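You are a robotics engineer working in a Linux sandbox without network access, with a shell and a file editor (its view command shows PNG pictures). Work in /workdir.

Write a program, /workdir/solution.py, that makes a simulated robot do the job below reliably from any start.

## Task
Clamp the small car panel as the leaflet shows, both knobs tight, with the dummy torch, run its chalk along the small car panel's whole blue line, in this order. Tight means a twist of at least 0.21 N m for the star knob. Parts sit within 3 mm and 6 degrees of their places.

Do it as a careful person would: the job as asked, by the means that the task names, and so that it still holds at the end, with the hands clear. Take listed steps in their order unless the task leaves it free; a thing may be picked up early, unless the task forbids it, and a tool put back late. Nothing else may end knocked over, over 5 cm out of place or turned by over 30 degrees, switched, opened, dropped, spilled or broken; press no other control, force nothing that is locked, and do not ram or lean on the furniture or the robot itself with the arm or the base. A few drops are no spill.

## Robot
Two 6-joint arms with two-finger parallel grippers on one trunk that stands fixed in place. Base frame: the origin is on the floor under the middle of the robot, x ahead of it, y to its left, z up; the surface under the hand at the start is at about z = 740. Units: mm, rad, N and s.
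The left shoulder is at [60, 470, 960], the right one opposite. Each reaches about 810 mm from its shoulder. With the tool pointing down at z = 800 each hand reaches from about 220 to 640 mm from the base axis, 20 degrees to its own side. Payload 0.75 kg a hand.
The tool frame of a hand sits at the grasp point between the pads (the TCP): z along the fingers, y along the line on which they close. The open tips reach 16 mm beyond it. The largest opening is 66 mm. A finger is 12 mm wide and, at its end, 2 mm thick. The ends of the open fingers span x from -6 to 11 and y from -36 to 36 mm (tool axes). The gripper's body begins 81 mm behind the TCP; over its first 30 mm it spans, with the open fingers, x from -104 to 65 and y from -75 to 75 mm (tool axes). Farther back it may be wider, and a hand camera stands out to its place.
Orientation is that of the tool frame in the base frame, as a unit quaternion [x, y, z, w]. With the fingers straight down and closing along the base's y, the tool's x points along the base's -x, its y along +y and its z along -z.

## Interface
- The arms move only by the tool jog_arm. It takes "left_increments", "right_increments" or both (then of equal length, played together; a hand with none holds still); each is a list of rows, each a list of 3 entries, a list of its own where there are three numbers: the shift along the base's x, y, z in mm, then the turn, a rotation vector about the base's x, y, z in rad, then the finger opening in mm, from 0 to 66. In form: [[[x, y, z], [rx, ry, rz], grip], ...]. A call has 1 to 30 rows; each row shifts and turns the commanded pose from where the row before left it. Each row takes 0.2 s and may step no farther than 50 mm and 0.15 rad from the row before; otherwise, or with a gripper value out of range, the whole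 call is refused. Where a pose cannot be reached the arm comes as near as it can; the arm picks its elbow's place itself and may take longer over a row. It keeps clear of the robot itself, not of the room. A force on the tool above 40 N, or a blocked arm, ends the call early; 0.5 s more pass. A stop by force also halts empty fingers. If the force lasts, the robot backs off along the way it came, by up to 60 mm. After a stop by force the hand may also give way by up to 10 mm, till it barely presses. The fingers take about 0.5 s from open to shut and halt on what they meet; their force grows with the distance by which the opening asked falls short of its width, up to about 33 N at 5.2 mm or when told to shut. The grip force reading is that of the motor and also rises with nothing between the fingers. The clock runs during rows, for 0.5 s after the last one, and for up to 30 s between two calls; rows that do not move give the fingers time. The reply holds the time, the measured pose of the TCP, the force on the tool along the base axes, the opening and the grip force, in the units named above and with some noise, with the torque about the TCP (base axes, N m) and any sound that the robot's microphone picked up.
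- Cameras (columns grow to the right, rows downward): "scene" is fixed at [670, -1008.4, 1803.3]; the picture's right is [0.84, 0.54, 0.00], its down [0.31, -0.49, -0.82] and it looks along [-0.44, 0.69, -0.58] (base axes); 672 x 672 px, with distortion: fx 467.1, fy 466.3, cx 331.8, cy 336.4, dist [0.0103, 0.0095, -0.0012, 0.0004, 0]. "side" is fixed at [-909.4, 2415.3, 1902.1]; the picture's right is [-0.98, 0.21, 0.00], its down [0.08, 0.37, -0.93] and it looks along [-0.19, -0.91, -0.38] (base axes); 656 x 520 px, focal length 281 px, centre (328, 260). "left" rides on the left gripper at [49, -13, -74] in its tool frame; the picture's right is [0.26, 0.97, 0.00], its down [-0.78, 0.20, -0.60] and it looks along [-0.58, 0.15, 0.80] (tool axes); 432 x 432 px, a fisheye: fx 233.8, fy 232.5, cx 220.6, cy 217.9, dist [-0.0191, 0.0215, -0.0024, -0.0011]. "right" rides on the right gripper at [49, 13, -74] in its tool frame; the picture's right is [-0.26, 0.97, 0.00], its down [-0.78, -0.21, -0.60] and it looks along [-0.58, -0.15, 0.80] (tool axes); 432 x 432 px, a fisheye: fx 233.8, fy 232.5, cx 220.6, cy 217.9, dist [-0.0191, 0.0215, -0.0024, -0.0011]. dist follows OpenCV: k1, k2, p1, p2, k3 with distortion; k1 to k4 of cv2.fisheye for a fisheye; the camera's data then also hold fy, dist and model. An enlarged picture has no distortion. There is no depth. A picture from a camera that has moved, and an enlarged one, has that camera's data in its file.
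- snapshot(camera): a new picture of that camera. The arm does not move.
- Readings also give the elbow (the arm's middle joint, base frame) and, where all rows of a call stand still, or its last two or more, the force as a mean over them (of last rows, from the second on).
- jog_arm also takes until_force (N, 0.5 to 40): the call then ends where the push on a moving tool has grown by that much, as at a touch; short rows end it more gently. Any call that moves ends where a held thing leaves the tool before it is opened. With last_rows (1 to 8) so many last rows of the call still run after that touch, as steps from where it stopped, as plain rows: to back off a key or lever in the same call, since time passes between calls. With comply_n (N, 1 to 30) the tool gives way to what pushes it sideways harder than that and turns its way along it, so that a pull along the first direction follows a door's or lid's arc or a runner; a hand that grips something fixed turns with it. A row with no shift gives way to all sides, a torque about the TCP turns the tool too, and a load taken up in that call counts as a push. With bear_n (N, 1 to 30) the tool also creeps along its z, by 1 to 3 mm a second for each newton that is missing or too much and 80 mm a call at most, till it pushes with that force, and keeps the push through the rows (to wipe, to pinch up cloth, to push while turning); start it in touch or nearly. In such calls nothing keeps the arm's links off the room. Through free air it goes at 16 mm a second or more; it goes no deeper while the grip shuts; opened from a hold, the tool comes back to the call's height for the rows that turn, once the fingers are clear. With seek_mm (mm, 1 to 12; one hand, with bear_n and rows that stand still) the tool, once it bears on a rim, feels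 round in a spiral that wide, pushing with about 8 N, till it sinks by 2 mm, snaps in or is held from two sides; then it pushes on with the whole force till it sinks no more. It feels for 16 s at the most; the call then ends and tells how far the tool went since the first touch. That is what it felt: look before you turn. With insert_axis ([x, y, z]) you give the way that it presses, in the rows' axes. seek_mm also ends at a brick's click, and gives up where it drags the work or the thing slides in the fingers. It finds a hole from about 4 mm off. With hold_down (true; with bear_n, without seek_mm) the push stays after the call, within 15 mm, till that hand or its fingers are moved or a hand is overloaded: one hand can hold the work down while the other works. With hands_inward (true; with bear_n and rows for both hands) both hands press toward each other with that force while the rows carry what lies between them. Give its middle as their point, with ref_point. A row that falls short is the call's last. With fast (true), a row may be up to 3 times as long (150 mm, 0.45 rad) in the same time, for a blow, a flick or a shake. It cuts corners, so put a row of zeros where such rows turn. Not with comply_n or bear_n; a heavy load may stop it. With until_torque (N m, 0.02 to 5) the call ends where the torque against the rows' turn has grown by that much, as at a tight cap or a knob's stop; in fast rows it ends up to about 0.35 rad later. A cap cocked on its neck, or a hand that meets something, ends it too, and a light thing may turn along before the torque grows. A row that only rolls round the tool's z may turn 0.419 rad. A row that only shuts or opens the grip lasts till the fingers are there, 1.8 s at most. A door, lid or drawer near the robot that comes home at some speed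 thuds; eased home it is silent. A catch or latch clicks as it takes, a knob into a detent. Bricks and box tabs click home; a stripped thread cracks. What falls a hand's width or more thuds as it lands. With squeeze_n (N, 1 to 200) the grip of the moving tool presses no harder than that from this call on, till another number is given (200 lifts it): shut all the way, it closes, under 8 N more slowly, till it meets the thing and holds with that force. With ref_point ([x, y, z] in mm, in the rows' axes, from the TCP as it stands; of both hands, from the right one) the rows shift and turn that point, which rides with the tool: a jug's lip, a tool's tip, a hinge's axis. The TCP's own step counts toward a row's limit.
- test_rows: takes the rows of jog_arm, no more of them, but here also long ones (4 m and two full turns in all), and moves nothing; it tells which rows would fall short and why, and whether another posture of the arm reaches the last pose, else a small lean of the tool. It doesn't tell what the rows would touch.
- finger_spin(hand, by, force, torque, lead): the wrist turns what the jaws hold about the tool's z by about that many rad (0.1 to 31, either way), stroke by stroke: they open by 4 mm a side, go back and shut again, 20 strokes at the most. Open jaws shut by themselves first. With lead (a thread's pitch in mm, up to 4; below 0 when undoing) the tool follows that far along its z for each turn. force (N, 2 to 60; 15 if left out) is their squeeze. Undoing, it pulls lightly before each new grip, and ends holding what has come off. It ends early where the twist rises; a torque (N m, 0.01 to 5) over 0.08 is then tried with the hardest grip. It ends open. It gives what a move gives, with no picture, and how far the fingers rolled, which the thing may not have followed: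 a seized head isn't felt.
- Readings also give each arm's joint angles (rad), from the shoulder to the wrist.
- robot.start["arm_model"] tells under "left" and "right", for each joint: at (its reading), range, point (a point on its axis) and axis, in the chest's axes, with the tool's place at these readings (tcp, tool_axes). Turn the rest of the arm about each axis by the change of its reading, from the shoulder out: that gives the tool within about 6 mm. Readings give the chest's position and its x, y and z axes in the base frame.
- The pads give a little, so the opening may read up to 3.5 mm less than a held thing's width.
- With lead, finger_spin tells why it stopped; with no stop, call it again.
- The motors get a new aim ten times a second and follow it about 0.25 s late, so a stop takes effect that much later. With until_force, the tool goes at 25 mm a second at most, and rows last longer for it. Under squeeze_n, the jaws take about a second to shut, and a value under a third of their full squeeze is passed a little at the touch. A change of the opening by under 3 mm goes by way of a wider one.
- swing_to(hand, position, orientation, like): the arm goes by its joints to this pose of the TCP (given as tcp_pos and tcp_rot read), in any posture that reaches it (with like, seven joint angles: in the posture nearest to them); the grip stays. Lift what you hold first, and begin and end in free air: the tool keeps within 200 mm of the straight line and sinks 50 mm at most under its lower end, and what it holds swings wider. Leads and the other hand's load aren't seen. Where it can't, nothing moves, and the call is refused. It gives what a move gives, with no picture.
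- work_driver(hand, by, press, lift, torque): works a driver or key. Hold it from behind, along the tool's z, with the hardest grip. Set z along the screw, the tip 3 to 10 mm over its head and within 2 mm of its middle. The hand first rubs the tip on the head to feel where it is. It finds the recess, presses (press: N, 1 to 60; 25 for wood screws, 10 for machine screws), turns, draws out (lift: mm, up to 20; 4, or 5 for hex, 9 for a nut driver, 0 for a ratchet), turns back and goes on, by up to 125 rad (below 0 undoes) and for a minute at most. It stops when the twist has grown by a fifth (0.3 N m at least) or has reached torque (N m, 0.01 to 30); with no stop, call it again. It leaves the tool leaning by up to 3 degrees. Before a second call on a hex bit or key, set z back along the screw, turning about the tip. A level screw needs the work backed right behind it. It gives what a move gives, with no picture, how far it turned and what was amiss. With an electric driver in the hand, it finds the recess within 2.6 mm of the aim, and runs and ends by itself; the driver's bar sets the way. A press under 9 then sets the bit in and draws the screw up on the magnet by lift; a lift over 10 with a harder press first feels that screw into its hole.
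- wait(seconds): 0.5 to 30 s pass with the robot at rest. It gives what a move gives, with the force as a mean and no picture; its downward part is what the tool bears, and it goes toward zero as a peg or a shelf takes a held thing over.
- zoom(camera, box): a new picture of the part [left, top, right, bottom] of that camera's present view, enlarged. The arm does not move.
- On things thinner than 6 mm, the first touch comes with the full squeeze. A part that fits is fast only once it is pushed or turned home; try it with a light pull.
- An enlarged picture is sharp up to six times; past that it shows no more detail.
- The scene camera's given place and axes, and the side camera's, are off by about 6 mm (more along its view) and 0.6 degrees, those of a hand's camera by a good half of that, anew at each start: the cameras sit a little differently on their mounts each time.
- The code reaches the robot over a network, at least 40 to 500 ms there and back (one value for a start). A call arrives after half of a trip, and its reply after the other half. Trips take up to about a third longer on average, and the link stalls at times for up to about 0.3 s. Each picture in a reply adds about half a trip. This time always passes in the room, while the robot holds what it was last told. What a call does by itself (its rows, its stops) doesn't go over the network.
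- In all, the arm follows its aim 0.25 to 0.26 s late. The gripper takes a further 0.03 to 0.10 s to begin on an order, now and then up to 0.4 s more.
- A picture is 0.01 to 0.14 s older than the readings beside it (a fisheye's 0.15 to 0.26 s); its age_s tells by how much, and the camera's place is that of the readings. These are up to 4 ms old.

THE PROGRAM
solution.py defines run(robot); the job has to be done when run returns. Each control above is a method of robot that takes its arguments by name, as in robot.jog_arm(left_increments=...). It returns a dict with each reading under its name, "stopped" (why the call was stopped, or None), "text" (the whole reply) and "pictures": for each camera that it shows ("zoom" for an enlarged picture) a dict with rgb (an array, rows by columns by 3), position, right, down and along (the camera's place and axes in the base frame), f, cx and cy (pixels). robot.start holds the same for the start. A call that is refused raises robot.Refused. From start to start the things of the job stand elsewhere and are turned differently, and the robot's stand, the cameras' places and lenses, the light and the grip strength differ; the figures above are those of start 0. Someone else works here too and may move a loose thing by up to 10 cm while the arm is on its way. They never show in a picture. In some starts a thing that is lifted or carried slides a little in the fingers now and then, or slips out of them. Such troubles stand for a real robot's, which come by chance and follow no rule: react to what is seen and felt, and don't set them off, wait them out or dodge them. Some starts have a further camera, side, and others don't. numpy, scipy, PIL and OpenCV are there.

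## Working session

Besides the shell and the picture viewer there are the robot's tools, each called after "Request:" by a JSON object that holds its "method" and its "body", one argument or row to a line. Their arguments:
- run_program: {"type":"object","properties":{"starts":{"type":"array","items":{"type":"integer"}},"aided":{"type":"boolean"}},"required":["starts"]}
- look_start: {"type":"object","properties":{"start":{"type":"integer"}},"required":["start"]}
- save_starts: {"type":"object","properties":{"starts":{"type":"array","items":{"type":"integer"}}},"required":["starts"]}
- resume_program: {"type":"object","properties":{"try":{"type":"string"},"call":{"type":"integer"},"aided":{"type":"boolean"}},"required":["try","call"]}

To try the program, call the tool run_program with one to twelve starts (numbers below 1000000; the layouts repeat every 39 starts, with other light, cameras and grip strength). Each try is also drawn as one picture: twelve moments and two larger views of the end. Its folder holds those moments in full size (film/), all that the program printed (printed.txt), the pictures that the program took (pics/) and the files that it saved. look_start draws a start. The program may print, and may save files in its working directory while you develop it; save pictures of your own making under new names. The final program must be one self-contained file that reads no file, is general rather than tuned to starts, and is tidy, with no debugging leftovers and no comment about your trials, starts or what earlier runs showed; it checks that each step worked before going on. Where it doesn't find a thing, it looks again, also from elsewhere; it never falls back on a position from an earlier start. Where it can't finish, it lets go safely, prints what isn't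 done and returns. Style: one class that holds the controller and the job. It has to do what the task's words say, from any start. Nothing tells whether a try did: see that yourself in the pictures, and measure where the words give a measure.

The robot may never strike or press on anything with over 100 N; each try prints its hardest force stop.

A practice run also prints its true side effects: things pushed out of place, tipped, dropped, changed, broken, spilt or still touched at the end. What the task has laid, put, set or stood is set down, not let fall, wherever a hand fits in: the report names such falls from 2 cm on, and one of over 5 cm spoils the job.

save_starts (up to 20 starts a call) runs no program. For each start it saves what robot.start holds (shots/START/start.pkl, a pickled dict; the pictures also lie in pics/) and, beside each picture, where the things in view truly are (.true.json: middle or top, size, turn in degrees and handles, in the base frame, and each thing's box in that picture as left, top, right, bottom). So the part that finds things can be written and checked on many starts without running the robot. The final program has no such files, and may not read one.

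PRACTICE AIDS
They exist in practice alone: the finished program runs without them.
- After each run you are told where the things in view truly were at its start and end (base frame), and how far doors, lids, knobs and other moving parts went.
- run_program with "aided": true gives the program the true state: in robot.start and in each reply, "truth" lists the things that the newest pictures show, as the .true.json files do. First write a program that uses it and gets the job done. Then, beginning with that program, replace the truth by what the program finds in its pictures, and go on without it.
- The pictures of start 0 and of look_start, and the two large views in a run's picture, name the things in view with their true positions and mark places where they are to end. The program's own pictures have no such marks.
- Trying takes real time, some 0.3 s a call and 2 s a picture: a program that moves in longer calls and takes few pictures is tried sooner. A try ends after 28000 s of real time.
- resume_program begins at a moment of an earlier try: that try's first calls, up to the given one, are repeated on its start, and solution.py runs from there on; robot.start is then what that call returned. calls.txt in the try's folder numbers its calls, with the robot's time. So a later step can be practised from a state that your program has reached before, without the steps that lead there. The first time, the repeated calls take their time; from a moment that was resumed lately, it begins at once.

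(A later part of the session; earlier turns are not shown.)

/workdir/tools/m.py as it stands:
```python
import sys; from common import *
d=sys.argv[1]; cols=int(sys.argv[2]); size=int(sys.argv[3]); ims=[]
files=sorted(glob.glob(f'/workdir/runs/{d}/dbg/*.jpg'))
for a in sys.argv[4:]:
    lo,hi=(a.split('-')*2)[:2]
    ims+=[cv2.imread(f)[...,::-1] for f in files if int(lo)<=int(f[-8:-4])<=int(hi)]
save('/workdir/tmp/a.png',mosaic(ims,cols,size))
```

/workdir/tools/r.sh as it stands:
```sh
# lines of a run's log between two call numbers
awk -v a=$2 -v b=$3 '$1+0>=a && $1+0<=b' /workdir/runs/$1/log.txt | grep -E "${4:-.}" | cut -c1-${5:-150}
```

View /workdir/tmp/a.png

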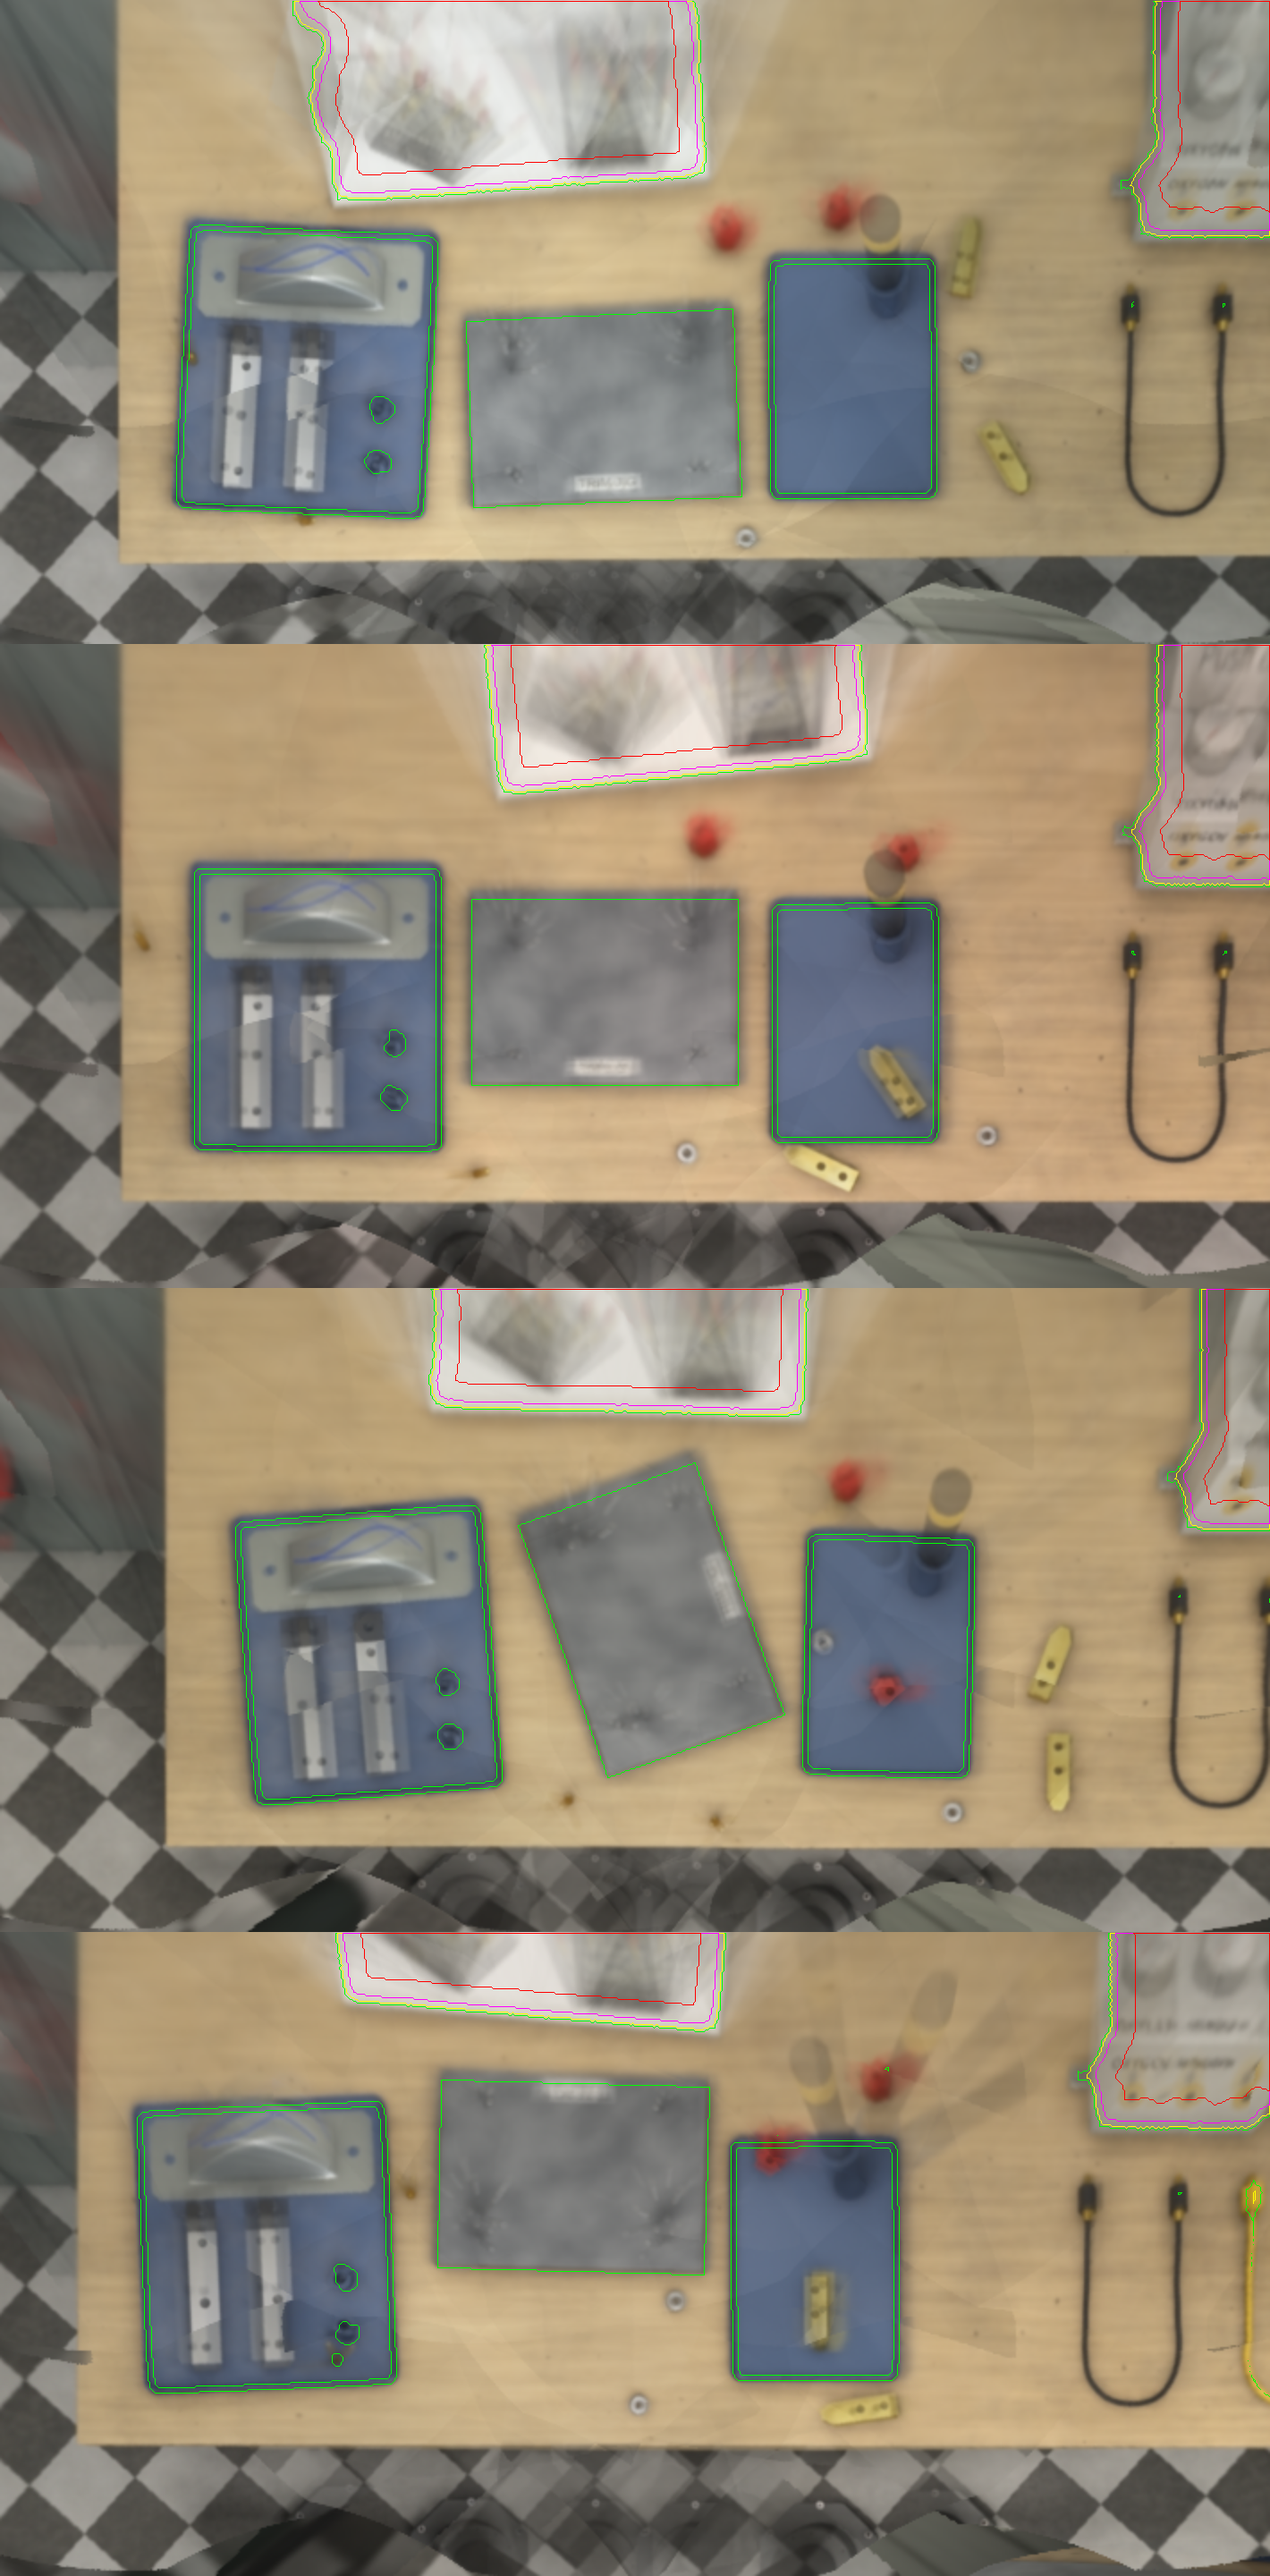

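```bash
cd /workdir; grep -vE "  (lower|hover)" runs/036_start8/log.txt | awk '$1+0>=385 || $1+0==0' | sed -n '/== plan strap/,$p' | cut -c1-170 | head -90
```

```text
408 530 == plan strap right 2.7 tilt 23 [0.0, 0.0, 0.0] [ 468.8 -197.4  744.5] 0 [434.  -8. 740.] False
408 530 route 0.6 1 [ 375. -194.  930.] [ 469. -197.  823.] [ 469. -197.  811.]
412 541 locate strap 0.87 [ 1.  -0.1 -0.1 -0.7 -0.4  0.1]
417 545 locate strap 0.78 [ 0.  -0.5  0.2 -0.2  0.  -0.1]
422 550 gripped 23.3 [-1.4  0.6  0.4]
424 552 held strap 0.79 [ 0.1 -0.2 -0.4 -0.  -0.7  0. ] w 23.3 2
424 552 route 1.6 3 [ 470. -198.  820.] [434.  -8. 820.] [434.  -8. 783.]
426 558 held strap 0.69 [ 0.  -0.2 -0.4 -0.1 -0.2 -0. ] w 23.3 2
435 567 == plan strap left 0.2 tilt 32 [0.0, -0.0, -0.0] [433.9  -6.4 740. ] 0 [582.2 181.7 776.5] True
435 567 route 0.6 1 [435.  -7. 805.] [ 290. -470. 1042.] [ 290. -470. 1030.]
437 575 route 3.1 6 [ 294.  469. 1028.] [434.   1. 895.] [434.   1. 807.]
441 581 locate strap 0.81 [-1.4 -0.6 -0.8 -0.9 -0.7 -0.4]
446 585 locate strap 0.74 [-0.1  0.3 -0.2  0.1  0.2  0. ]
452 590 gripped 23.6 [-0.9  1.6 -1.6]
454 592 held strap 0.78 [-0.1 -0.  -0.1 -0.1 -0.1 -0.2] w 23.6 1
454 592 route 3.1 6 [430.   2. 895.] [625. 182. 895.] [625. 182. 851.]
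457 599 held strap 0.84 [ 0.1  0.1  0.  -0.1  0.2 -0.2] w 23.6 0
457 599 guide 0.45 31 [ 0.1 -0.2 -0. ] jig 0.71 [ 0.1  0.2 -0.6]
467 608 held strap 0.82 [ 0.1  0.1  0.  -0.2  0.1 -0.3] w 23.6 2
467 608 inserted strap [ 0.7  0.4 29.2] [-0.5 -0.3 -0.2] entry 35.8
477 615 held strap 0.82 [ 0.2 -0.  -0.1 -0.1  1.5 -0.2] w 23.7 2
477 615 inserted strap [-0.  -0.6 -0.3] [ 0.3 -0.1 -0.6] entry 35.8
480 620 inspect strap 0.9 [ 0.1 -0.  -0.6 -0.2  0.1 -0.6]
480 620 == plan strap right 9.2 tilt 18 [0.0, 0.0, -0.0] [ 381.7 -220.2  740.2] 0 [ 560. -386.  740.] False
480 620 route 0.6 1 [576. 181. 842.] [ 290.  470. 1042.] [ 290.  470. 1030.]
482 629 route 0.6 1 [ 293. -475. 1026.] [ 382. -224.  818.] [ 382. -224.  806.]
486 634 locate strap 0.6 [ 0.5  5.  -3.2  2.6 -0.9  0.7]
491 638 locate strap 0.55 [-0.3 -2.4  3.8 -1.8  0.2 -0.1]
496 642 locate strap 0.52 [ 0.4  0.   0.1 -0.  -0.9  0.1]
the fingers were held up beside the strap; trying again
500 647 == plan strap right 9.2 tilt 9 [-0.0, -0.0, 0.0] [ 382.3 -217.5  741. ] 0 [ 560. -386.  740.] False
500 647 route 0.6 1 [ 385. -220.  801.] [ 382. -222.  819.] [ 382. -222.  807.]
504 659 locate strap 0.48 [-4.7 -5.1 -0.4 -4.   4.   0.1]
509 663 locate strap 0.4 [-0.9 -1.4 -0.5 -0.1  3.5 -0.2]
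the strap is not where it was; trying again
509 663 route 0.6 1 [ 379. -225.  778.] [ 363. -234.  942.] [ 363. -234.  930.]
511 669 search strap ([381.0, -220.0], 0, 0.76) ([384.0, -219.0], 0, 0.65)
511 669 == plan strap right 9.0 tilt 41 [-0.0, -0.0, 0.0] [ 381.2 -219.9  742.1] 0 [576.7 -22.3 776.5] True
511 669 route 0.6 1 [ 362. -236.  932.] [ 381. -260.  820.] [ 381. -260.  808.]
515 680 locate strap 0.63 [  3.9   5.7  -0.1   1.3 -18.8   0.7]
520 708 TROUBLE right hand out of reach, approached as far as the arm can: row 5 (row 5: joint 6 at its end (1 is at the shoulder); short by 2.0 mm and 0.052 rad)
521 709 TROUBLE right hand out of reach, approached as far as the arm can: row 1 (row 1: joint 6 at its end (1 is at the shoulder); short by 4.0 mm and 0.052 rad)
522 710 TROUBLE right hand out of reach, approached as far as the arm can: row 1 (row 1: joint 6 at its end (1 is at the shoulder); short by 3.0 mm and 0.017 rad)
524 712 TROUBLE right hand out of reach, approached as far as the arm can: row 1 (row 1: joint 6 at its end (1 is at the shoulder); short by 10.0 mm and 0.0 rad)
525 713 TROUBLE right hand out of reach, approached as far as the arm can: row 1 (row 1: joint 6 at its end (1 is at the shoulder); short by 9.0 mm and 0.0 rad)
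526 714 TROUBLE right hand out of reach, approached as far as the arm can: row 1 (row 1: joint 6 at its end (1 is at the shoulder); short by 8.0 mm and 0.017 rad)
527 715 TROUBLE right hand out of reach, approached as far as the arm can: row 1 (row 1: joint 6 at its end (1 is at the shoulder); short by 8.0 mm and 0.017 rad)
530 716 locate strap 0.73 [-4.  -3.5 -2.2 -0.8 18.5 -0.5]
539 745 locate strap 0.72 [ 4.5  0.4  0.1  0.1 -0.   1.5]
544 749 locate strap 0.77 [-0.5 -0.6  0.3 -0.1  0.1  0.1]
the fingers shut on more than the strap; trying again
551 761 == plan strap right 7.2 tilt 54 [0.0, 0.0, 0.0] [ 385.2 -217.9  740.1] 0 [576.7 -22.3 776.5] True
551 761 route 0.6 1 [ 389. -257.  797.] [ 290. -470. 1042.] [ 290. -470. 1030.]
553 767 route 0.6 1 [ 294. -475. 1029.] [ 385. -231.  818.] [ 385. -231.  806.]
557 774 locate strap 0.79 [-0.2  0.3 -0.4  0.2 -0.1 -0. ]
563 779 locate strap 0.76 [-0.2 -0.4  0.6 -0.2  0.3 -0. ]
the fingers shut on more than the strap; trying again
570 792 == plan strap right 9.2 tilt 14 [-0.0, 0.0, 0.0] [ 384.8 -218.   740.4] 0 [ 560. -386.  740.] False
570 792 route 1.6 3 [ 390. -229.  820.] [ 385. -221.  820.] [ 385. -221.  806.]
575 805 locate strap 0.85 [ 0.9 -1.8 -1.3 -1.2  0.3 -0.1]
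581 811 locate strap 0.78 [-0.2 -0.2  0.4  0.   1.   0. ]
the fingers shut on more than the strap; trying again
588 823 == plan strap right 9.6 tilt -9 [-0.0, 0.0, -0.0] [ 385.5 -220.   739.4] 0 [ 560. -386.  740.] False
588 823 route 0.8 2 [ 387. -221.  793.] [ 385. -217.  817.] [ 385. -217.  805.]
592 834 locate strap 0.92 [-0.9  1.2 -0.4  1.2 -2.  -0.2]
598 840 locate strap 0.85 [ 0.1 -0.1  0.2 -0.2 -0.2  0. ]
the fingers shut on more than the strap; trying again
606 853 == plan strap right 9.7 tilt 41 [0.0, -0.0, -0.0] [ 384.7 -218.9  739.2] 0 [ 532. -344.  740.] False
606 853 route 1.6 3 [ 386. -214.  820.] [ 385. -215.  820.] [ 385. -215.  806.]
610 865 locate strap 0.73 [-1.  -1.   0.3 -0.7  1.2 -0.3]
616 870 locate strap 0.63 [ 0.1  0.2  0.5 -0.  -0.2  0.1]
the fingers shut on more than the strap; trying again
623 883 == plan strap right 9.7 tilt -13 [-0.0, 0.0, 0.0] [ 383.8 -219.8  740. ] 0 [ 560. -386.  740.] False
623 883 route 1.6 3 [ 386. -213.  820.] [ 384. -229.  820.] [ 384. -229.  805.]
627 892 locate strap 0.91 [-0.7  0.6 -1.2 -0.5  1.1 -0.1]
633 897 locate strap 0.89 [ 0.   0.3  0.4 -0.1  0.1 -0.1]
the fingers shut on more than the strap; trying again
640 910 == plan strap right 10.6 tilt 14 [0.0, 0.0, 0.0] [ 383.1 -218.9  739.2] 0 [ 560. -386.  740.] False
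640 910 route 1.1 2 [ 384. -228.  795.] [ 383. -252.  818.] [ 383. -252.  806.]
644 921 locate strap 0.83 [ 0.1  2.  -0.8  2.  -2.   0.1]
650 927 locate strap 0.78 [ 0.  -0.   0.7 -0.1 -0.1  0. ]
the fingers shut on more than the strap; trying again
Not done, as a step went wrong again and again: mount every strap; mount every collar; mount every knob; tighten both knobs; chalk the blue line
657 939 route 0.6 1 [ 387. -248.  792.] [ 290. -470. 1042.] [ 290. -470. 1030.]
660 945 MARK clear real 1472 cpu 105
```

```bash
cd /workdir; sh tools/r.sh 036_start8 380 408 . 170; grep -n "STOP\|SOUND" runs/036_start8/log.txt; python3 tools/m.py 036_start8 3 420 385-408; cp tmp/a.png tmp/b.png;  python3 tools/m.py 036_start8 3 420 588-635
```

```text
380 488 held panel 0.84 [ 0.4  0.2  0.7  2.1  7.3 -2.9] w 51.5 4
380 488 inserted panel [-0.4 -1.6  5.9] [-8.8  0.2 -0.3] entry 16
383 492 inspect panel 0.92 [-0.2  0.4 -1.  -0.1  0.1 -0.1]
384 493 MARK panel real 795 cpu 52
384 493 == plan strap right 2.7 tilt 18 [0.0, 0.0, -0.0] [ 362.2 -242.6  739.3] 0 [420. -50. 740.] False
384 493 route 0.6 1 [638. 108. 866.] [ 290.  470. 1042.] [ 290.  470. 1030.]
386 502 route 0.6 1 [ 294. -475. 1027.] [ 363. -247.  817.] [ 363. -247.  805.]
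390 507 locate strap 0.84 [ 0.3  0.8 -0.4  0.9 -0.7 -0.4]
392 510   hover [-2.4  0.3 -0.9] [0. 0. 0.] [-0.   0.5 -0.3]
393 511   hover [-1.1  1.3 -0.3] [-2.2  0.3 -0.8] [-0.   0.7  0.1]
396 512 locate strap 0.77 [ 0.1  0.5  0.3 -0.1 -0.2 -0.1]
396 512   lower [ -1.2   1.5 -14.3] [0. 0.] [-3.4  0.2  1.9]
397 514   lower [  0.    1.  -10.9] [0.2 0.7] [-2.9 -0.2  2.1]
398 514   lower [ 0.2 -0.9 -7. ] [0.2 0.9] [-1.6 -1.2  2.1]
399 515   lower [-1.7 -0.4 -4.9] [-0.7  2.4] [-0.6 -1.   1.3]
400 516   lower [ 0.6 -0.3  0. ] [-0.6  1.1] [-0.2  0.1  1.3]
401 517 gripped 23.6 [ 0.  -0.8 -0.4]
403 519 held strap 0.74 [ 0.2 -0.2 -0.7 -0.  -0.2 -0.1] w 23.6 4
403 519 route 1.6 3 [ 364. -244.  820.] [417. -48. 820.] [417. -48. 783.]
404 522 TROUBLE stopped in row 13 (right hand): the held thing left the tool; the commanded pose is now the measured one
404 522 route 0.6 1 [ 393. -181.  814.] [ 290. -470. 1042.] [ 290. -470. 1030.]
406 526 route 0.6 1 [ 294. -476. 1029.] [ 376. -194.  942.] [ 376. -194.  930.]
408 530 search strap ([382.0, -220.0], 0, 0.77) ([385.0, -222.0], 0, 0.66) ([382.0, -220.0], 1, 0.5) ([382.0, -220.0], 2, 0.49) ([370.0, -220.0], 1, 0.48)
408 530 == plan strap right 2.7 tilt 23 [0.0, 0.0, 0.0] [ 468.8 -197.4  744.5] 0 [434.  -8. 740.] False
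408 530 route 0.6 1 [ 375. -194.  930.] [ 469. -197.  823.] [ 469. -197.  811.]
327:   [404] STOP jog_arm stopped in row 13 (right hand): the held thing left the tool; the commanded pose is now the measured one
```

View /workdir/tmp/b.png

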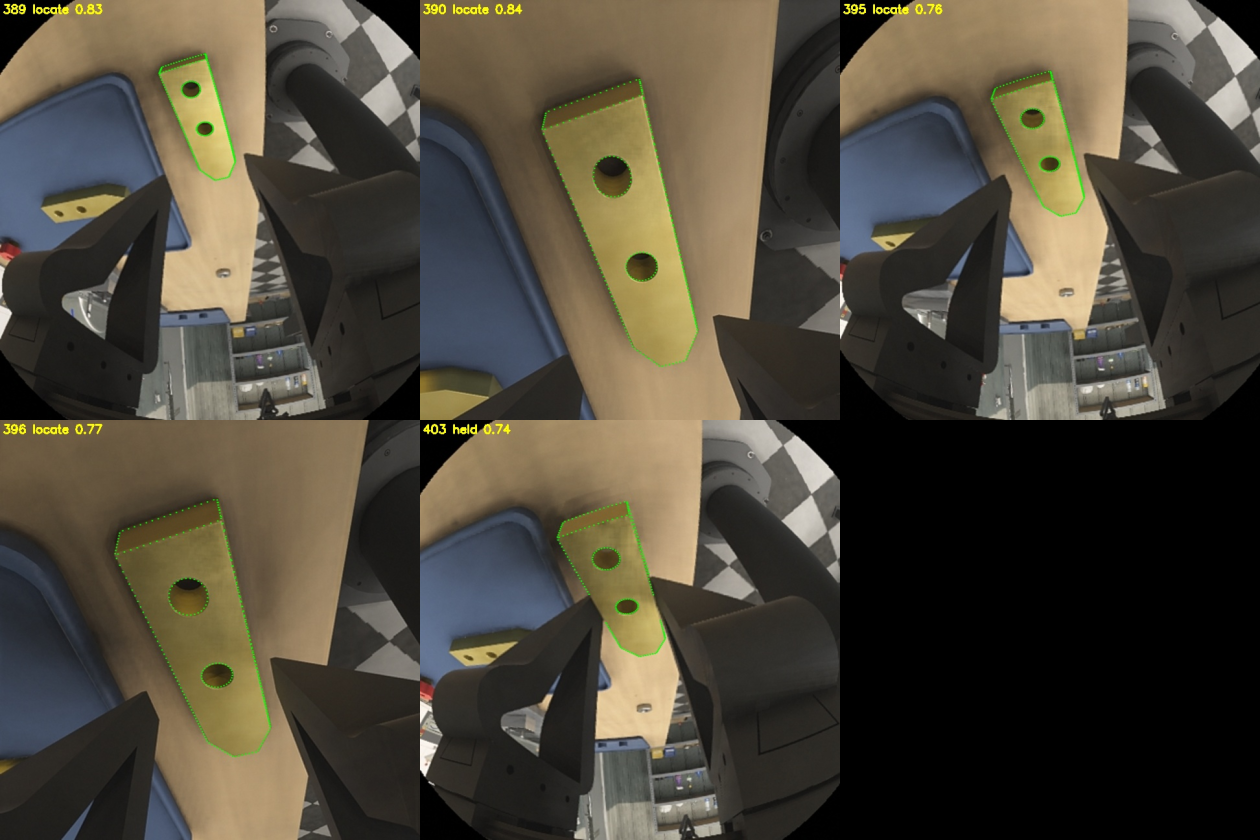

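View /workdir/tmp/a.png

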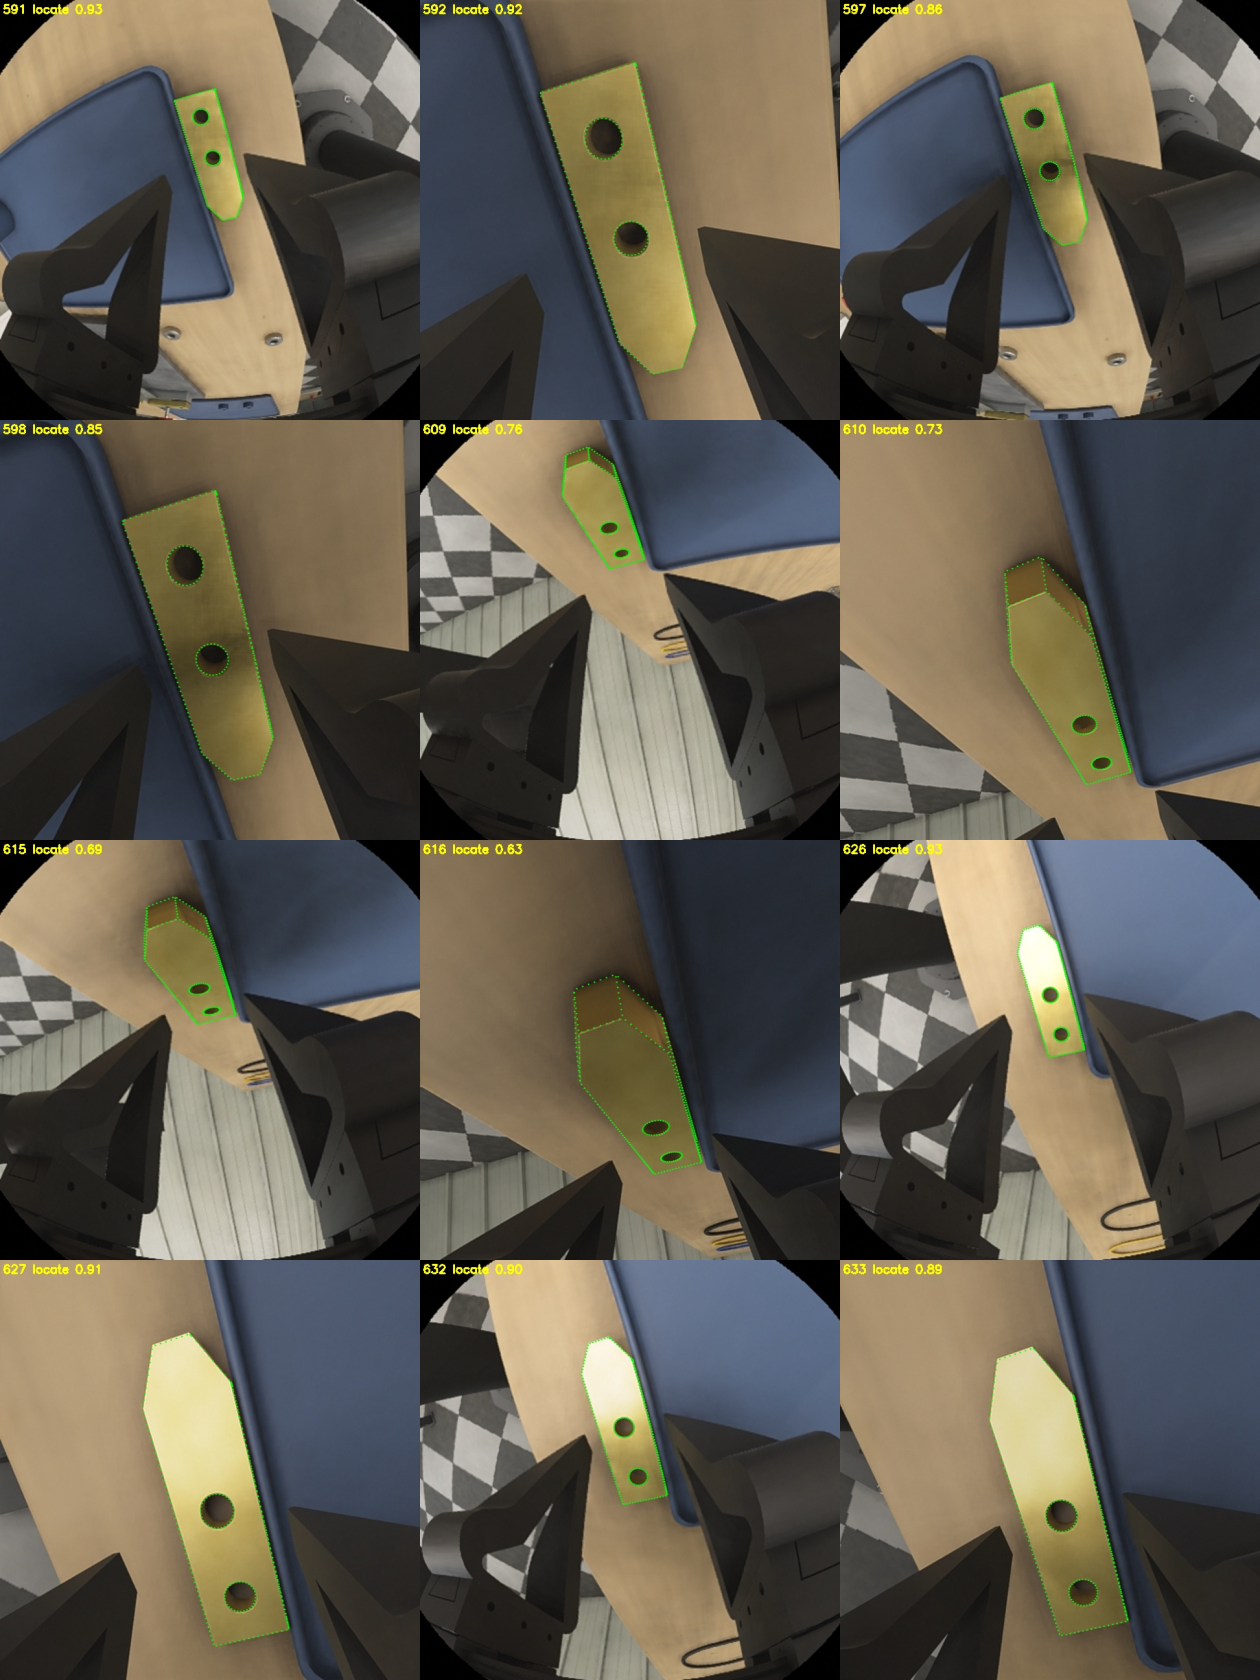

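```bash
cd /workdir; grep -n "plan rail" runs/036_start56/log.txt | cut -c1-150; sh tools/r.sh 036_start56 140 345 'held|inserted|guide|locate|inspect|gripped|plan|TROUB' 150;  sh tools/r.sh 036_start56 636 655 . 190
```

```text
16:61 124 == plan rail left 0.0 tilt 14 [0.0, 0.0, 0.0] [381.  229.9 738.3] 0 [404.9  84.5 756.3] True
72:117 194 == plan rail left 11.1 tilt 9 [-0.0, -0.0, 0.0] [432.4 500.3 742.2] 0 [476. 398. 745.] False
94:143 232 == plan rail left 8.5 tilt 50 [0.0, 0.0, -0.0] [477.1 397.8 748. ] 0 [608.9  80.  756.3] True
132:187 302 == plan rail left 8.8 tilt 45 [0.0, 0.0, 0.0] [476.1 390.5 732.8] 0 [608.9  80.  756.3] True
140:196 317 == plan rail left 9.0 tilt 45 [0.0, 0.0, 0.0] [474.2 395.1 746. ] 0 [608.9  80.  756.3] True
189:247 398 == plan rail left 12.4 tilt 45 [1.0, -9.0, 9.0] [608.8  78.9 797.5] 0 [608.9  80.  756.3] True
143 232 == plan rail left 8.5 tilt 50 [0.0, 0.0, -0.0] [477.1 397.8 748. ] 0 [608.9  80.  756.3] True
147 243 locate rail 0.77 [ 1.3 -3.2  0.4  0.2  0.3  0.3]
151 247 locate rail 0.77 [-0.1  0.4  0.6 -0.3 -0.  -0.1]
158 254 gripped 29.9 [-0.5 -0.3 -0.9]
160 256 held rail 0.67 [-1.  -0.4 -2.2  0.7  1.   0.6] w 29.9 2
163 262 held rail 0.79 [ 0.6  0.2 -1.6 -0.4 10.1 -0.4] w 29.5 4
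163 262 guide 0.61 42 [ 0.1 -0.2  0. ] jig 0.81 [ 2.  -2.   2.8]
174 274 held rail 0.73 [ 1.5  0.3 -2.3 -0.5 21.1 -0.5] w 29.8 0
174 274 inserted rail [ 1.2  3.1 60.1] [10.1 -0.1  0.5] entry 57.8
179 292 held rail 0.84 [ 1.4  0.1 -2.5  0.  12.7  0. ] w 29.8 1
187 302 == plan rail left 8.8 tilt 45 [0.0, 0.0, 0.0] [476.1 390.5 732.8] 0 [608.9  80.  756.3] True
190 308 locate rail 0.47 [-0.9  1.2 -4.1 -0.1  0.   0.2]
194 312 locate rail 0.4 [-0.  -1.7  2.2 -0.   0.   0. ]
196 317 == plan rail left 9.0 tilt 45 [0.0, 0.0, 0.0] [474.2 395.1 746. ] 0 [608.9  80.  756.3] True
199 331 locate rail 0.82 [ 0.6  2.7  1.5 -0.1  0.  -0.3]
204 336 locate rail 0.77 [ 0.5 -0.   0.3  0.2 -0.  -0.1]
211 343 gripped 29.9 [0.  0.3 0.5]
213 345 held rail 0.55 [-2.2  0.   2.  -0.3 -0.6 -0.3] w 30.0 0
218 360 held rail 0.29 [-1.6 -0.1 -7.5 -0.1 -5.1 -0.1] w 30.0 3
218 360 guide 0.62 38 [ 0.6 -1.5 -0.5] jig 0.73 [ 2.4 -1.7  2.8]
229 374 held rail 0.42 [-2.8 -0.8 -7.8  1.   2.6  1. ] w 30.0 4
229 374 inserted rail [-2.4  0.2 61.5] [ 5.3 -1.5 -2. ] entry 57.8
240 389 held rail 0.71 [ 0.8  0.4 -2.  -0.5 18.4 -0.5] w 30.0 4
240 389 inserted rail [-0.3  1.7 51.3] [14.3 -0.5  0.8] entry 57.8
244 394 held rail 0.73 [ 4.9  0.5 -0.7 -0.6 27.3 -0.6] w 30.0 4
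244 394 inserted rail [ 0.8  6.  45.4] [22.7 -1.   1. ] entry 57.8
247 398 inspect rail 0.77 [-0.1 -1.2 41.2 13.5 -0.8 -3.2]
247 398 == plan rail left 12.4 tilt 45 [1.0, -9.0, 9.0] [608.8  78.9 797.5] 0 [608.9  80.  756.3] True
250 402 locate rail 0.79 [-0.6  1.6 -0.9  0.1 -0.   0. ]
254 406 locate rail 0.78 [ 0.3 -0.4  0.3 -0.   0.   0.1]
263 415 gripped 29.5 [-0.6  2.7 -2.6]
264 415 held rail 0.65 [-0.2  0.2 -0.3  0.7 -0.5  0.6] w 29.5 0
264 415 inserted rail [ 0.7 -1.6 52.3] [13.1 -9.1  6.2] entry 57.8
284 440 held rail 0.62 [-0.1  0.1 -0.6  0.1 -0.8  0.1] w 29.5 1
284 440 inserted rail [-0.1 -2.8  9.9] [-2.7 -0.4  0.5] entry 57.8
289 447 held rail 0.66 [-0.1  0.1 -0.5 -0.2 -0.2 -0.3] w 29.5 5
289 447 inserted rail [ 0.1 -2.6 11.3] [-1.8 -0.8  0.4] entry 57.8
294 454 held rail 0.69 [-0.1  0.1 -0.8 -0.5  0.3 -0.5] w 29.5 5
294 454 inserted rail [ 0.3 -2.7 11.1] [-2.3 -1.2  0.6] entry 57.8
298 459 held rail 0.63 [-0.1  0.1 -0.6 -0.6  0.6 -0.6] w 29.5 1
298 459 inserted rail [ 0.  -2.7 12.2] [-2.  -1.1  0.4] entry 57.8
303 466 held rail 0.65 [-0.   0.1 -0.6 -0.7  1.4 -0.8] w 29.5 2
303 466 inserted rail [ 0.  -2.6 12.2] [-1.8 -1.   0.4] entry 57.8
306 471 inspect rail 0.51 [ 2.5 -3.3  5.9  0.9 -1.4 -1. ]
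307 472 == plan pin left 1.9 tilt 0 [0.0, 0.0, 0.0] [374.7 556.8 744.9] 0 [404.6  70.3 756.3] True
311 480 locate pin 0.75 [ 0.9  0.3  0.2 -0.4  0.9 -0. ]
317 485 locate pin 0.71 [ 0.2  0.2  1.3 -0.2  0.1 -0. ]
323 492 gripped 8.7 [ 0.8 -0.3  0.1]
325 493 held pin 0.8 [ 0.8  0.  -1.2  0.1 -1.3  0. ] w 8.7 1
328 500 held pin 0.85 [ 1.6 -0.2 -2.9 -0.3 -1.6 -0. ] w 8.7 4
328 500 guide 0.92 32 [-0.2 -0.1 -0.3] jig 0.8 [1.6 0.4 1.3]
340 511 held pin 0.77 [ 0.3  0.2 -1.1 -1.  -3.6  0. ] w 8.7 1
340 511 inserted pin [ 2.1  1.6 12.1] [ 0.5 -2.1 -0.2] entry 20
345 515 held pin 0.73 [ 0.   0.1 -0.9 -0.2 -4.   0. ] w 8.7 1
345 515 inserted pin [ 2.6  0.6 -0.4] [-0.4 -2.6 -0. ] entry 20
636 866   lower [-3.2 -0.3 -3.4] [-0.6  1. ] [ 3.1 -0.6  2.1]
637 867   lower [-3.4 -0.4 -1.8] [4.3 2.8] [-7.1 -0.5  6.7]
638 867 held collar 0.73 [ 0.  -0.3 -0.4  0.6 -1.1 -0.5] w 19.4 2
638 867 inserted collar [ 0.9  0.5 -0.8] [ 3.8 -1.7 -0.2] entry 23.8
642 871 inspect collar 0.76 [ 1.7 -1.4 -0.1  0.2 -0.3  0. ]
642 871 == plan collar right 4.2 tilt 0 [0.0, 0.0, 0.0] [ 483.3 -295.1  738.1] 0 [322. -50. 740.] False
642 871 route 3.1 6 [405. 125. 895.] [ 483. -298.  895.] [ 483. -298.  798.]
647 882 locate collar 0.59 [ 0.2 -2.9 -1.  -5.6 -2.5  0. ]
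648 884 TROUBLE stopped in row 5 (right hand): the force on the tool passed its limit at 45 N (the readings are from after the stop); the commanded pose is now the measured one
649 885   hover [ -8.9   8.1 -17.7] [0. 0. 0.] [-0.9  2.1  0.6]
650 887   hover [-3.7  2.9 -8.5] [-6.7  6.9 -9. ] [-0.9  2.   1. ]
651 888   hover [-3.5  2.5 -8.2] [-6.5  7.4 -9. ] [-1.   2.1  1. ]
652 890   hover [-2.8  1.5 -8.1] [-6.3  7.7 -9. ] [-1.   2.1  1.1]
653 891   hover [-2.4  1.4 -7.9] [-6.3  7.8 -9. ] [-0.9  2.   0.8]
654 893   hover [-3.2  1.4 -7.9] [-6.2  7.9 -9. ] [-0.9  2.   0.8]
655 894   hover [-3.4  0.9 -7.9] [-6.3  7.9 -9. ] [-1.   2.   0.8]
```

```bash
cd /workdir; sh tools/r.sh 036_start56 160 186 . 130; sh tools/r.sh 036_start56 655 680 . 130; python3 tools/m.py 036_start56 4 400 147-247; cp tmp/a.png tmp/b.png;  python3 tools/m.py 036_start56 3 400 643-670
```

```text
160 256 held rail 0.67 [-1.  -0.4 -2.2  0.7  1.   0.6] w 29.9 2
160 256 route 2.6 5 [481. 466. 870.] [611. 118. 892.] [611. 118. 880.]
163 262 held rail 0.79 [ 0.6  0.2 -1.6 -0.4 10.1 -0.4] w 29.5 4
163 262 guide 0.61 42 [ 0.1 -0.2  0. ] jig 0.81 [ 2.  -2.   2.8]
165 266   hover [-0.9 -2.2  2.5] [0. 0. 0.] [-1.   0.6  0.3]
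166 268   hover [-0.2  0.8 -1.6] [-0.8 -2.   2.3] [-0.8  0.7  0.1]
166 268   lower [ -0.2   0.8 -13.6] [0. 0.] [-9.9  0.2 -1.1]
167 268   lower [ -0.    0.3 -12.9] [0.5 0.7] [-9.1 -0.2 -0.6]
168 269   lower [  0.2   0.4 -10.5] [ 0.9 -0.2] [-8.9 -1.2 -0.2]
169 270   lower [ -0.4   0.1 -10.8] [1.2 1.6] [-5.9 -0.   0.4]
170 271   lower [ -0.9   0.  -10.8] [1.  3.1] [-9.9 -0.4  0.4]
171 272   lower [ -1.4  -0.1 -10.8] [1.8 4.4] [-0.6 -0.2  1.2]
172 273   lower [ -1.4  -0.1 -10.8] [1.  5.9] [-3.2 -0.4  0.4]
173 274   lower [ -1.1  -0.  -10.9] [3.2 7.4] [-5.5  0.3  2.6]
174 274 held rail 0.73 [ 1.5  0.3 -2.3 -0.5 21.1 -0.5] w 29.8 0
174 274 inserted rail [ 1.2  3.1 60.1] [10.1 -0.1  0.5] entry 57.8
175 276 route 6.1 12 [ 604.  151. 1042.] [ 476.  329. 1045.] [476. 329. 789.]
179 292 held rail 0.84 [ 1.4  0.1 -2.5  0.  12.7  0. ] w 29.8 1
181 295   hover [-4.3  2.1 -2.2] [0. 0. 0.] [0.9 0.7 0.3]
182 296   hover [-1.1  2.   0.8] [-3.9  1.9 -2. ] [0.9 0.7 0.4]
182 296   lower [ -1.1   2.  -12.2] [0. 0.] [-3.6 -0.8  1.1]
183 297   lower [-0.5  1.2 -8.7] [-0.8 -0.2] [-4.7 -2.3  0.3]
184 298   lower [-0.9  0.  -7.1] [1.5 1.6] [-3.5 -2.3  2.6]
185 299   lower [-0.8 -0.3 -7.7] [6.8 4.6] [-6.3 -3.3  7.9]
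655 894   hover [-3.4  0.9 -7.9] [-6.3  7.9 -9. ] [-1.   2.   0.8]
658 895 locate collar 0.55 [-0.2  1.3  3.6  4.7  4.3 -0.1]
660 899   hover [-4.  -3.7 -7.6] [-6.7  7.3 -9. ] [-1.1  2.2  0.4]
661 900   hover [-2.1 -1.2 -8.5] [-8.4  3.2 -9. ] [-1.1  2.1  0.4]
662 902   hover [-2.5 -1.2 -8. ] [-8.9  2.1 -9. ] [-1.1  2.2  0.3]
663 903   hover [-1.8 -0.8 -8.4] [-9.2  1.3 -9. ] [-1.1  2.1  0.3]
664 905   hover [-1.2  0.6 -7.5] [-9.4  0.8 -9. ] [-1.1  2.1  0.3]
667 906 locate collar 0.62 [ 0.7  0.6  0.4 -0.7 -0.7  0. ]
667 906   lower [ -0.1   1.1 -15.6] [0. 0.] [1.3 0.5 1.1]
668 907   lower [  0.7   0.8 -10.8] [ 0.8 -0.8] [-0.3 -0.5  1.9]
669 908   lower [ 3.1 -0.9 -4.4] [ 0.2 -3.4] [-2.8 -0.5  1.3]
670 909   lower [ 1.4 -0.8 -1.8] [ 0.5 -1.6] [-2.7  0.7  1.7]
671 910   lower [-0.1 -0.8  0.1] [ 0.2 -1.3] [-2.9  0.9  1.5]
672 911 gripped 19.7 [-0.4 -2.2 -0.2]
674 913 held collar 0.7 [-1.  -0.3 -0.4  0.1 -2.7  0. ] w 19.7 3
674 913 route 0.6 1 [ 493. -295.  797.] [ 290. -470. 1042.] [ 290. -470. 1030.]
676 918 route 0.6 1 [ 278. -468. 1025.] [325. -50. 795.] [325. -50. 783.]
678 924 held collar 0.57 [-0.3 -0.1 -1.8  0.4 -0.9  0. ] w 19.7 3
680 927   hover [-1.4  0.4 -0.4] [0. 0. 0.] [-0.3  0.1  0.1]
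680 927   lower [ -1.4   0.4 -13.4] [0. 0.] [2.5 0.9 1.6]
```

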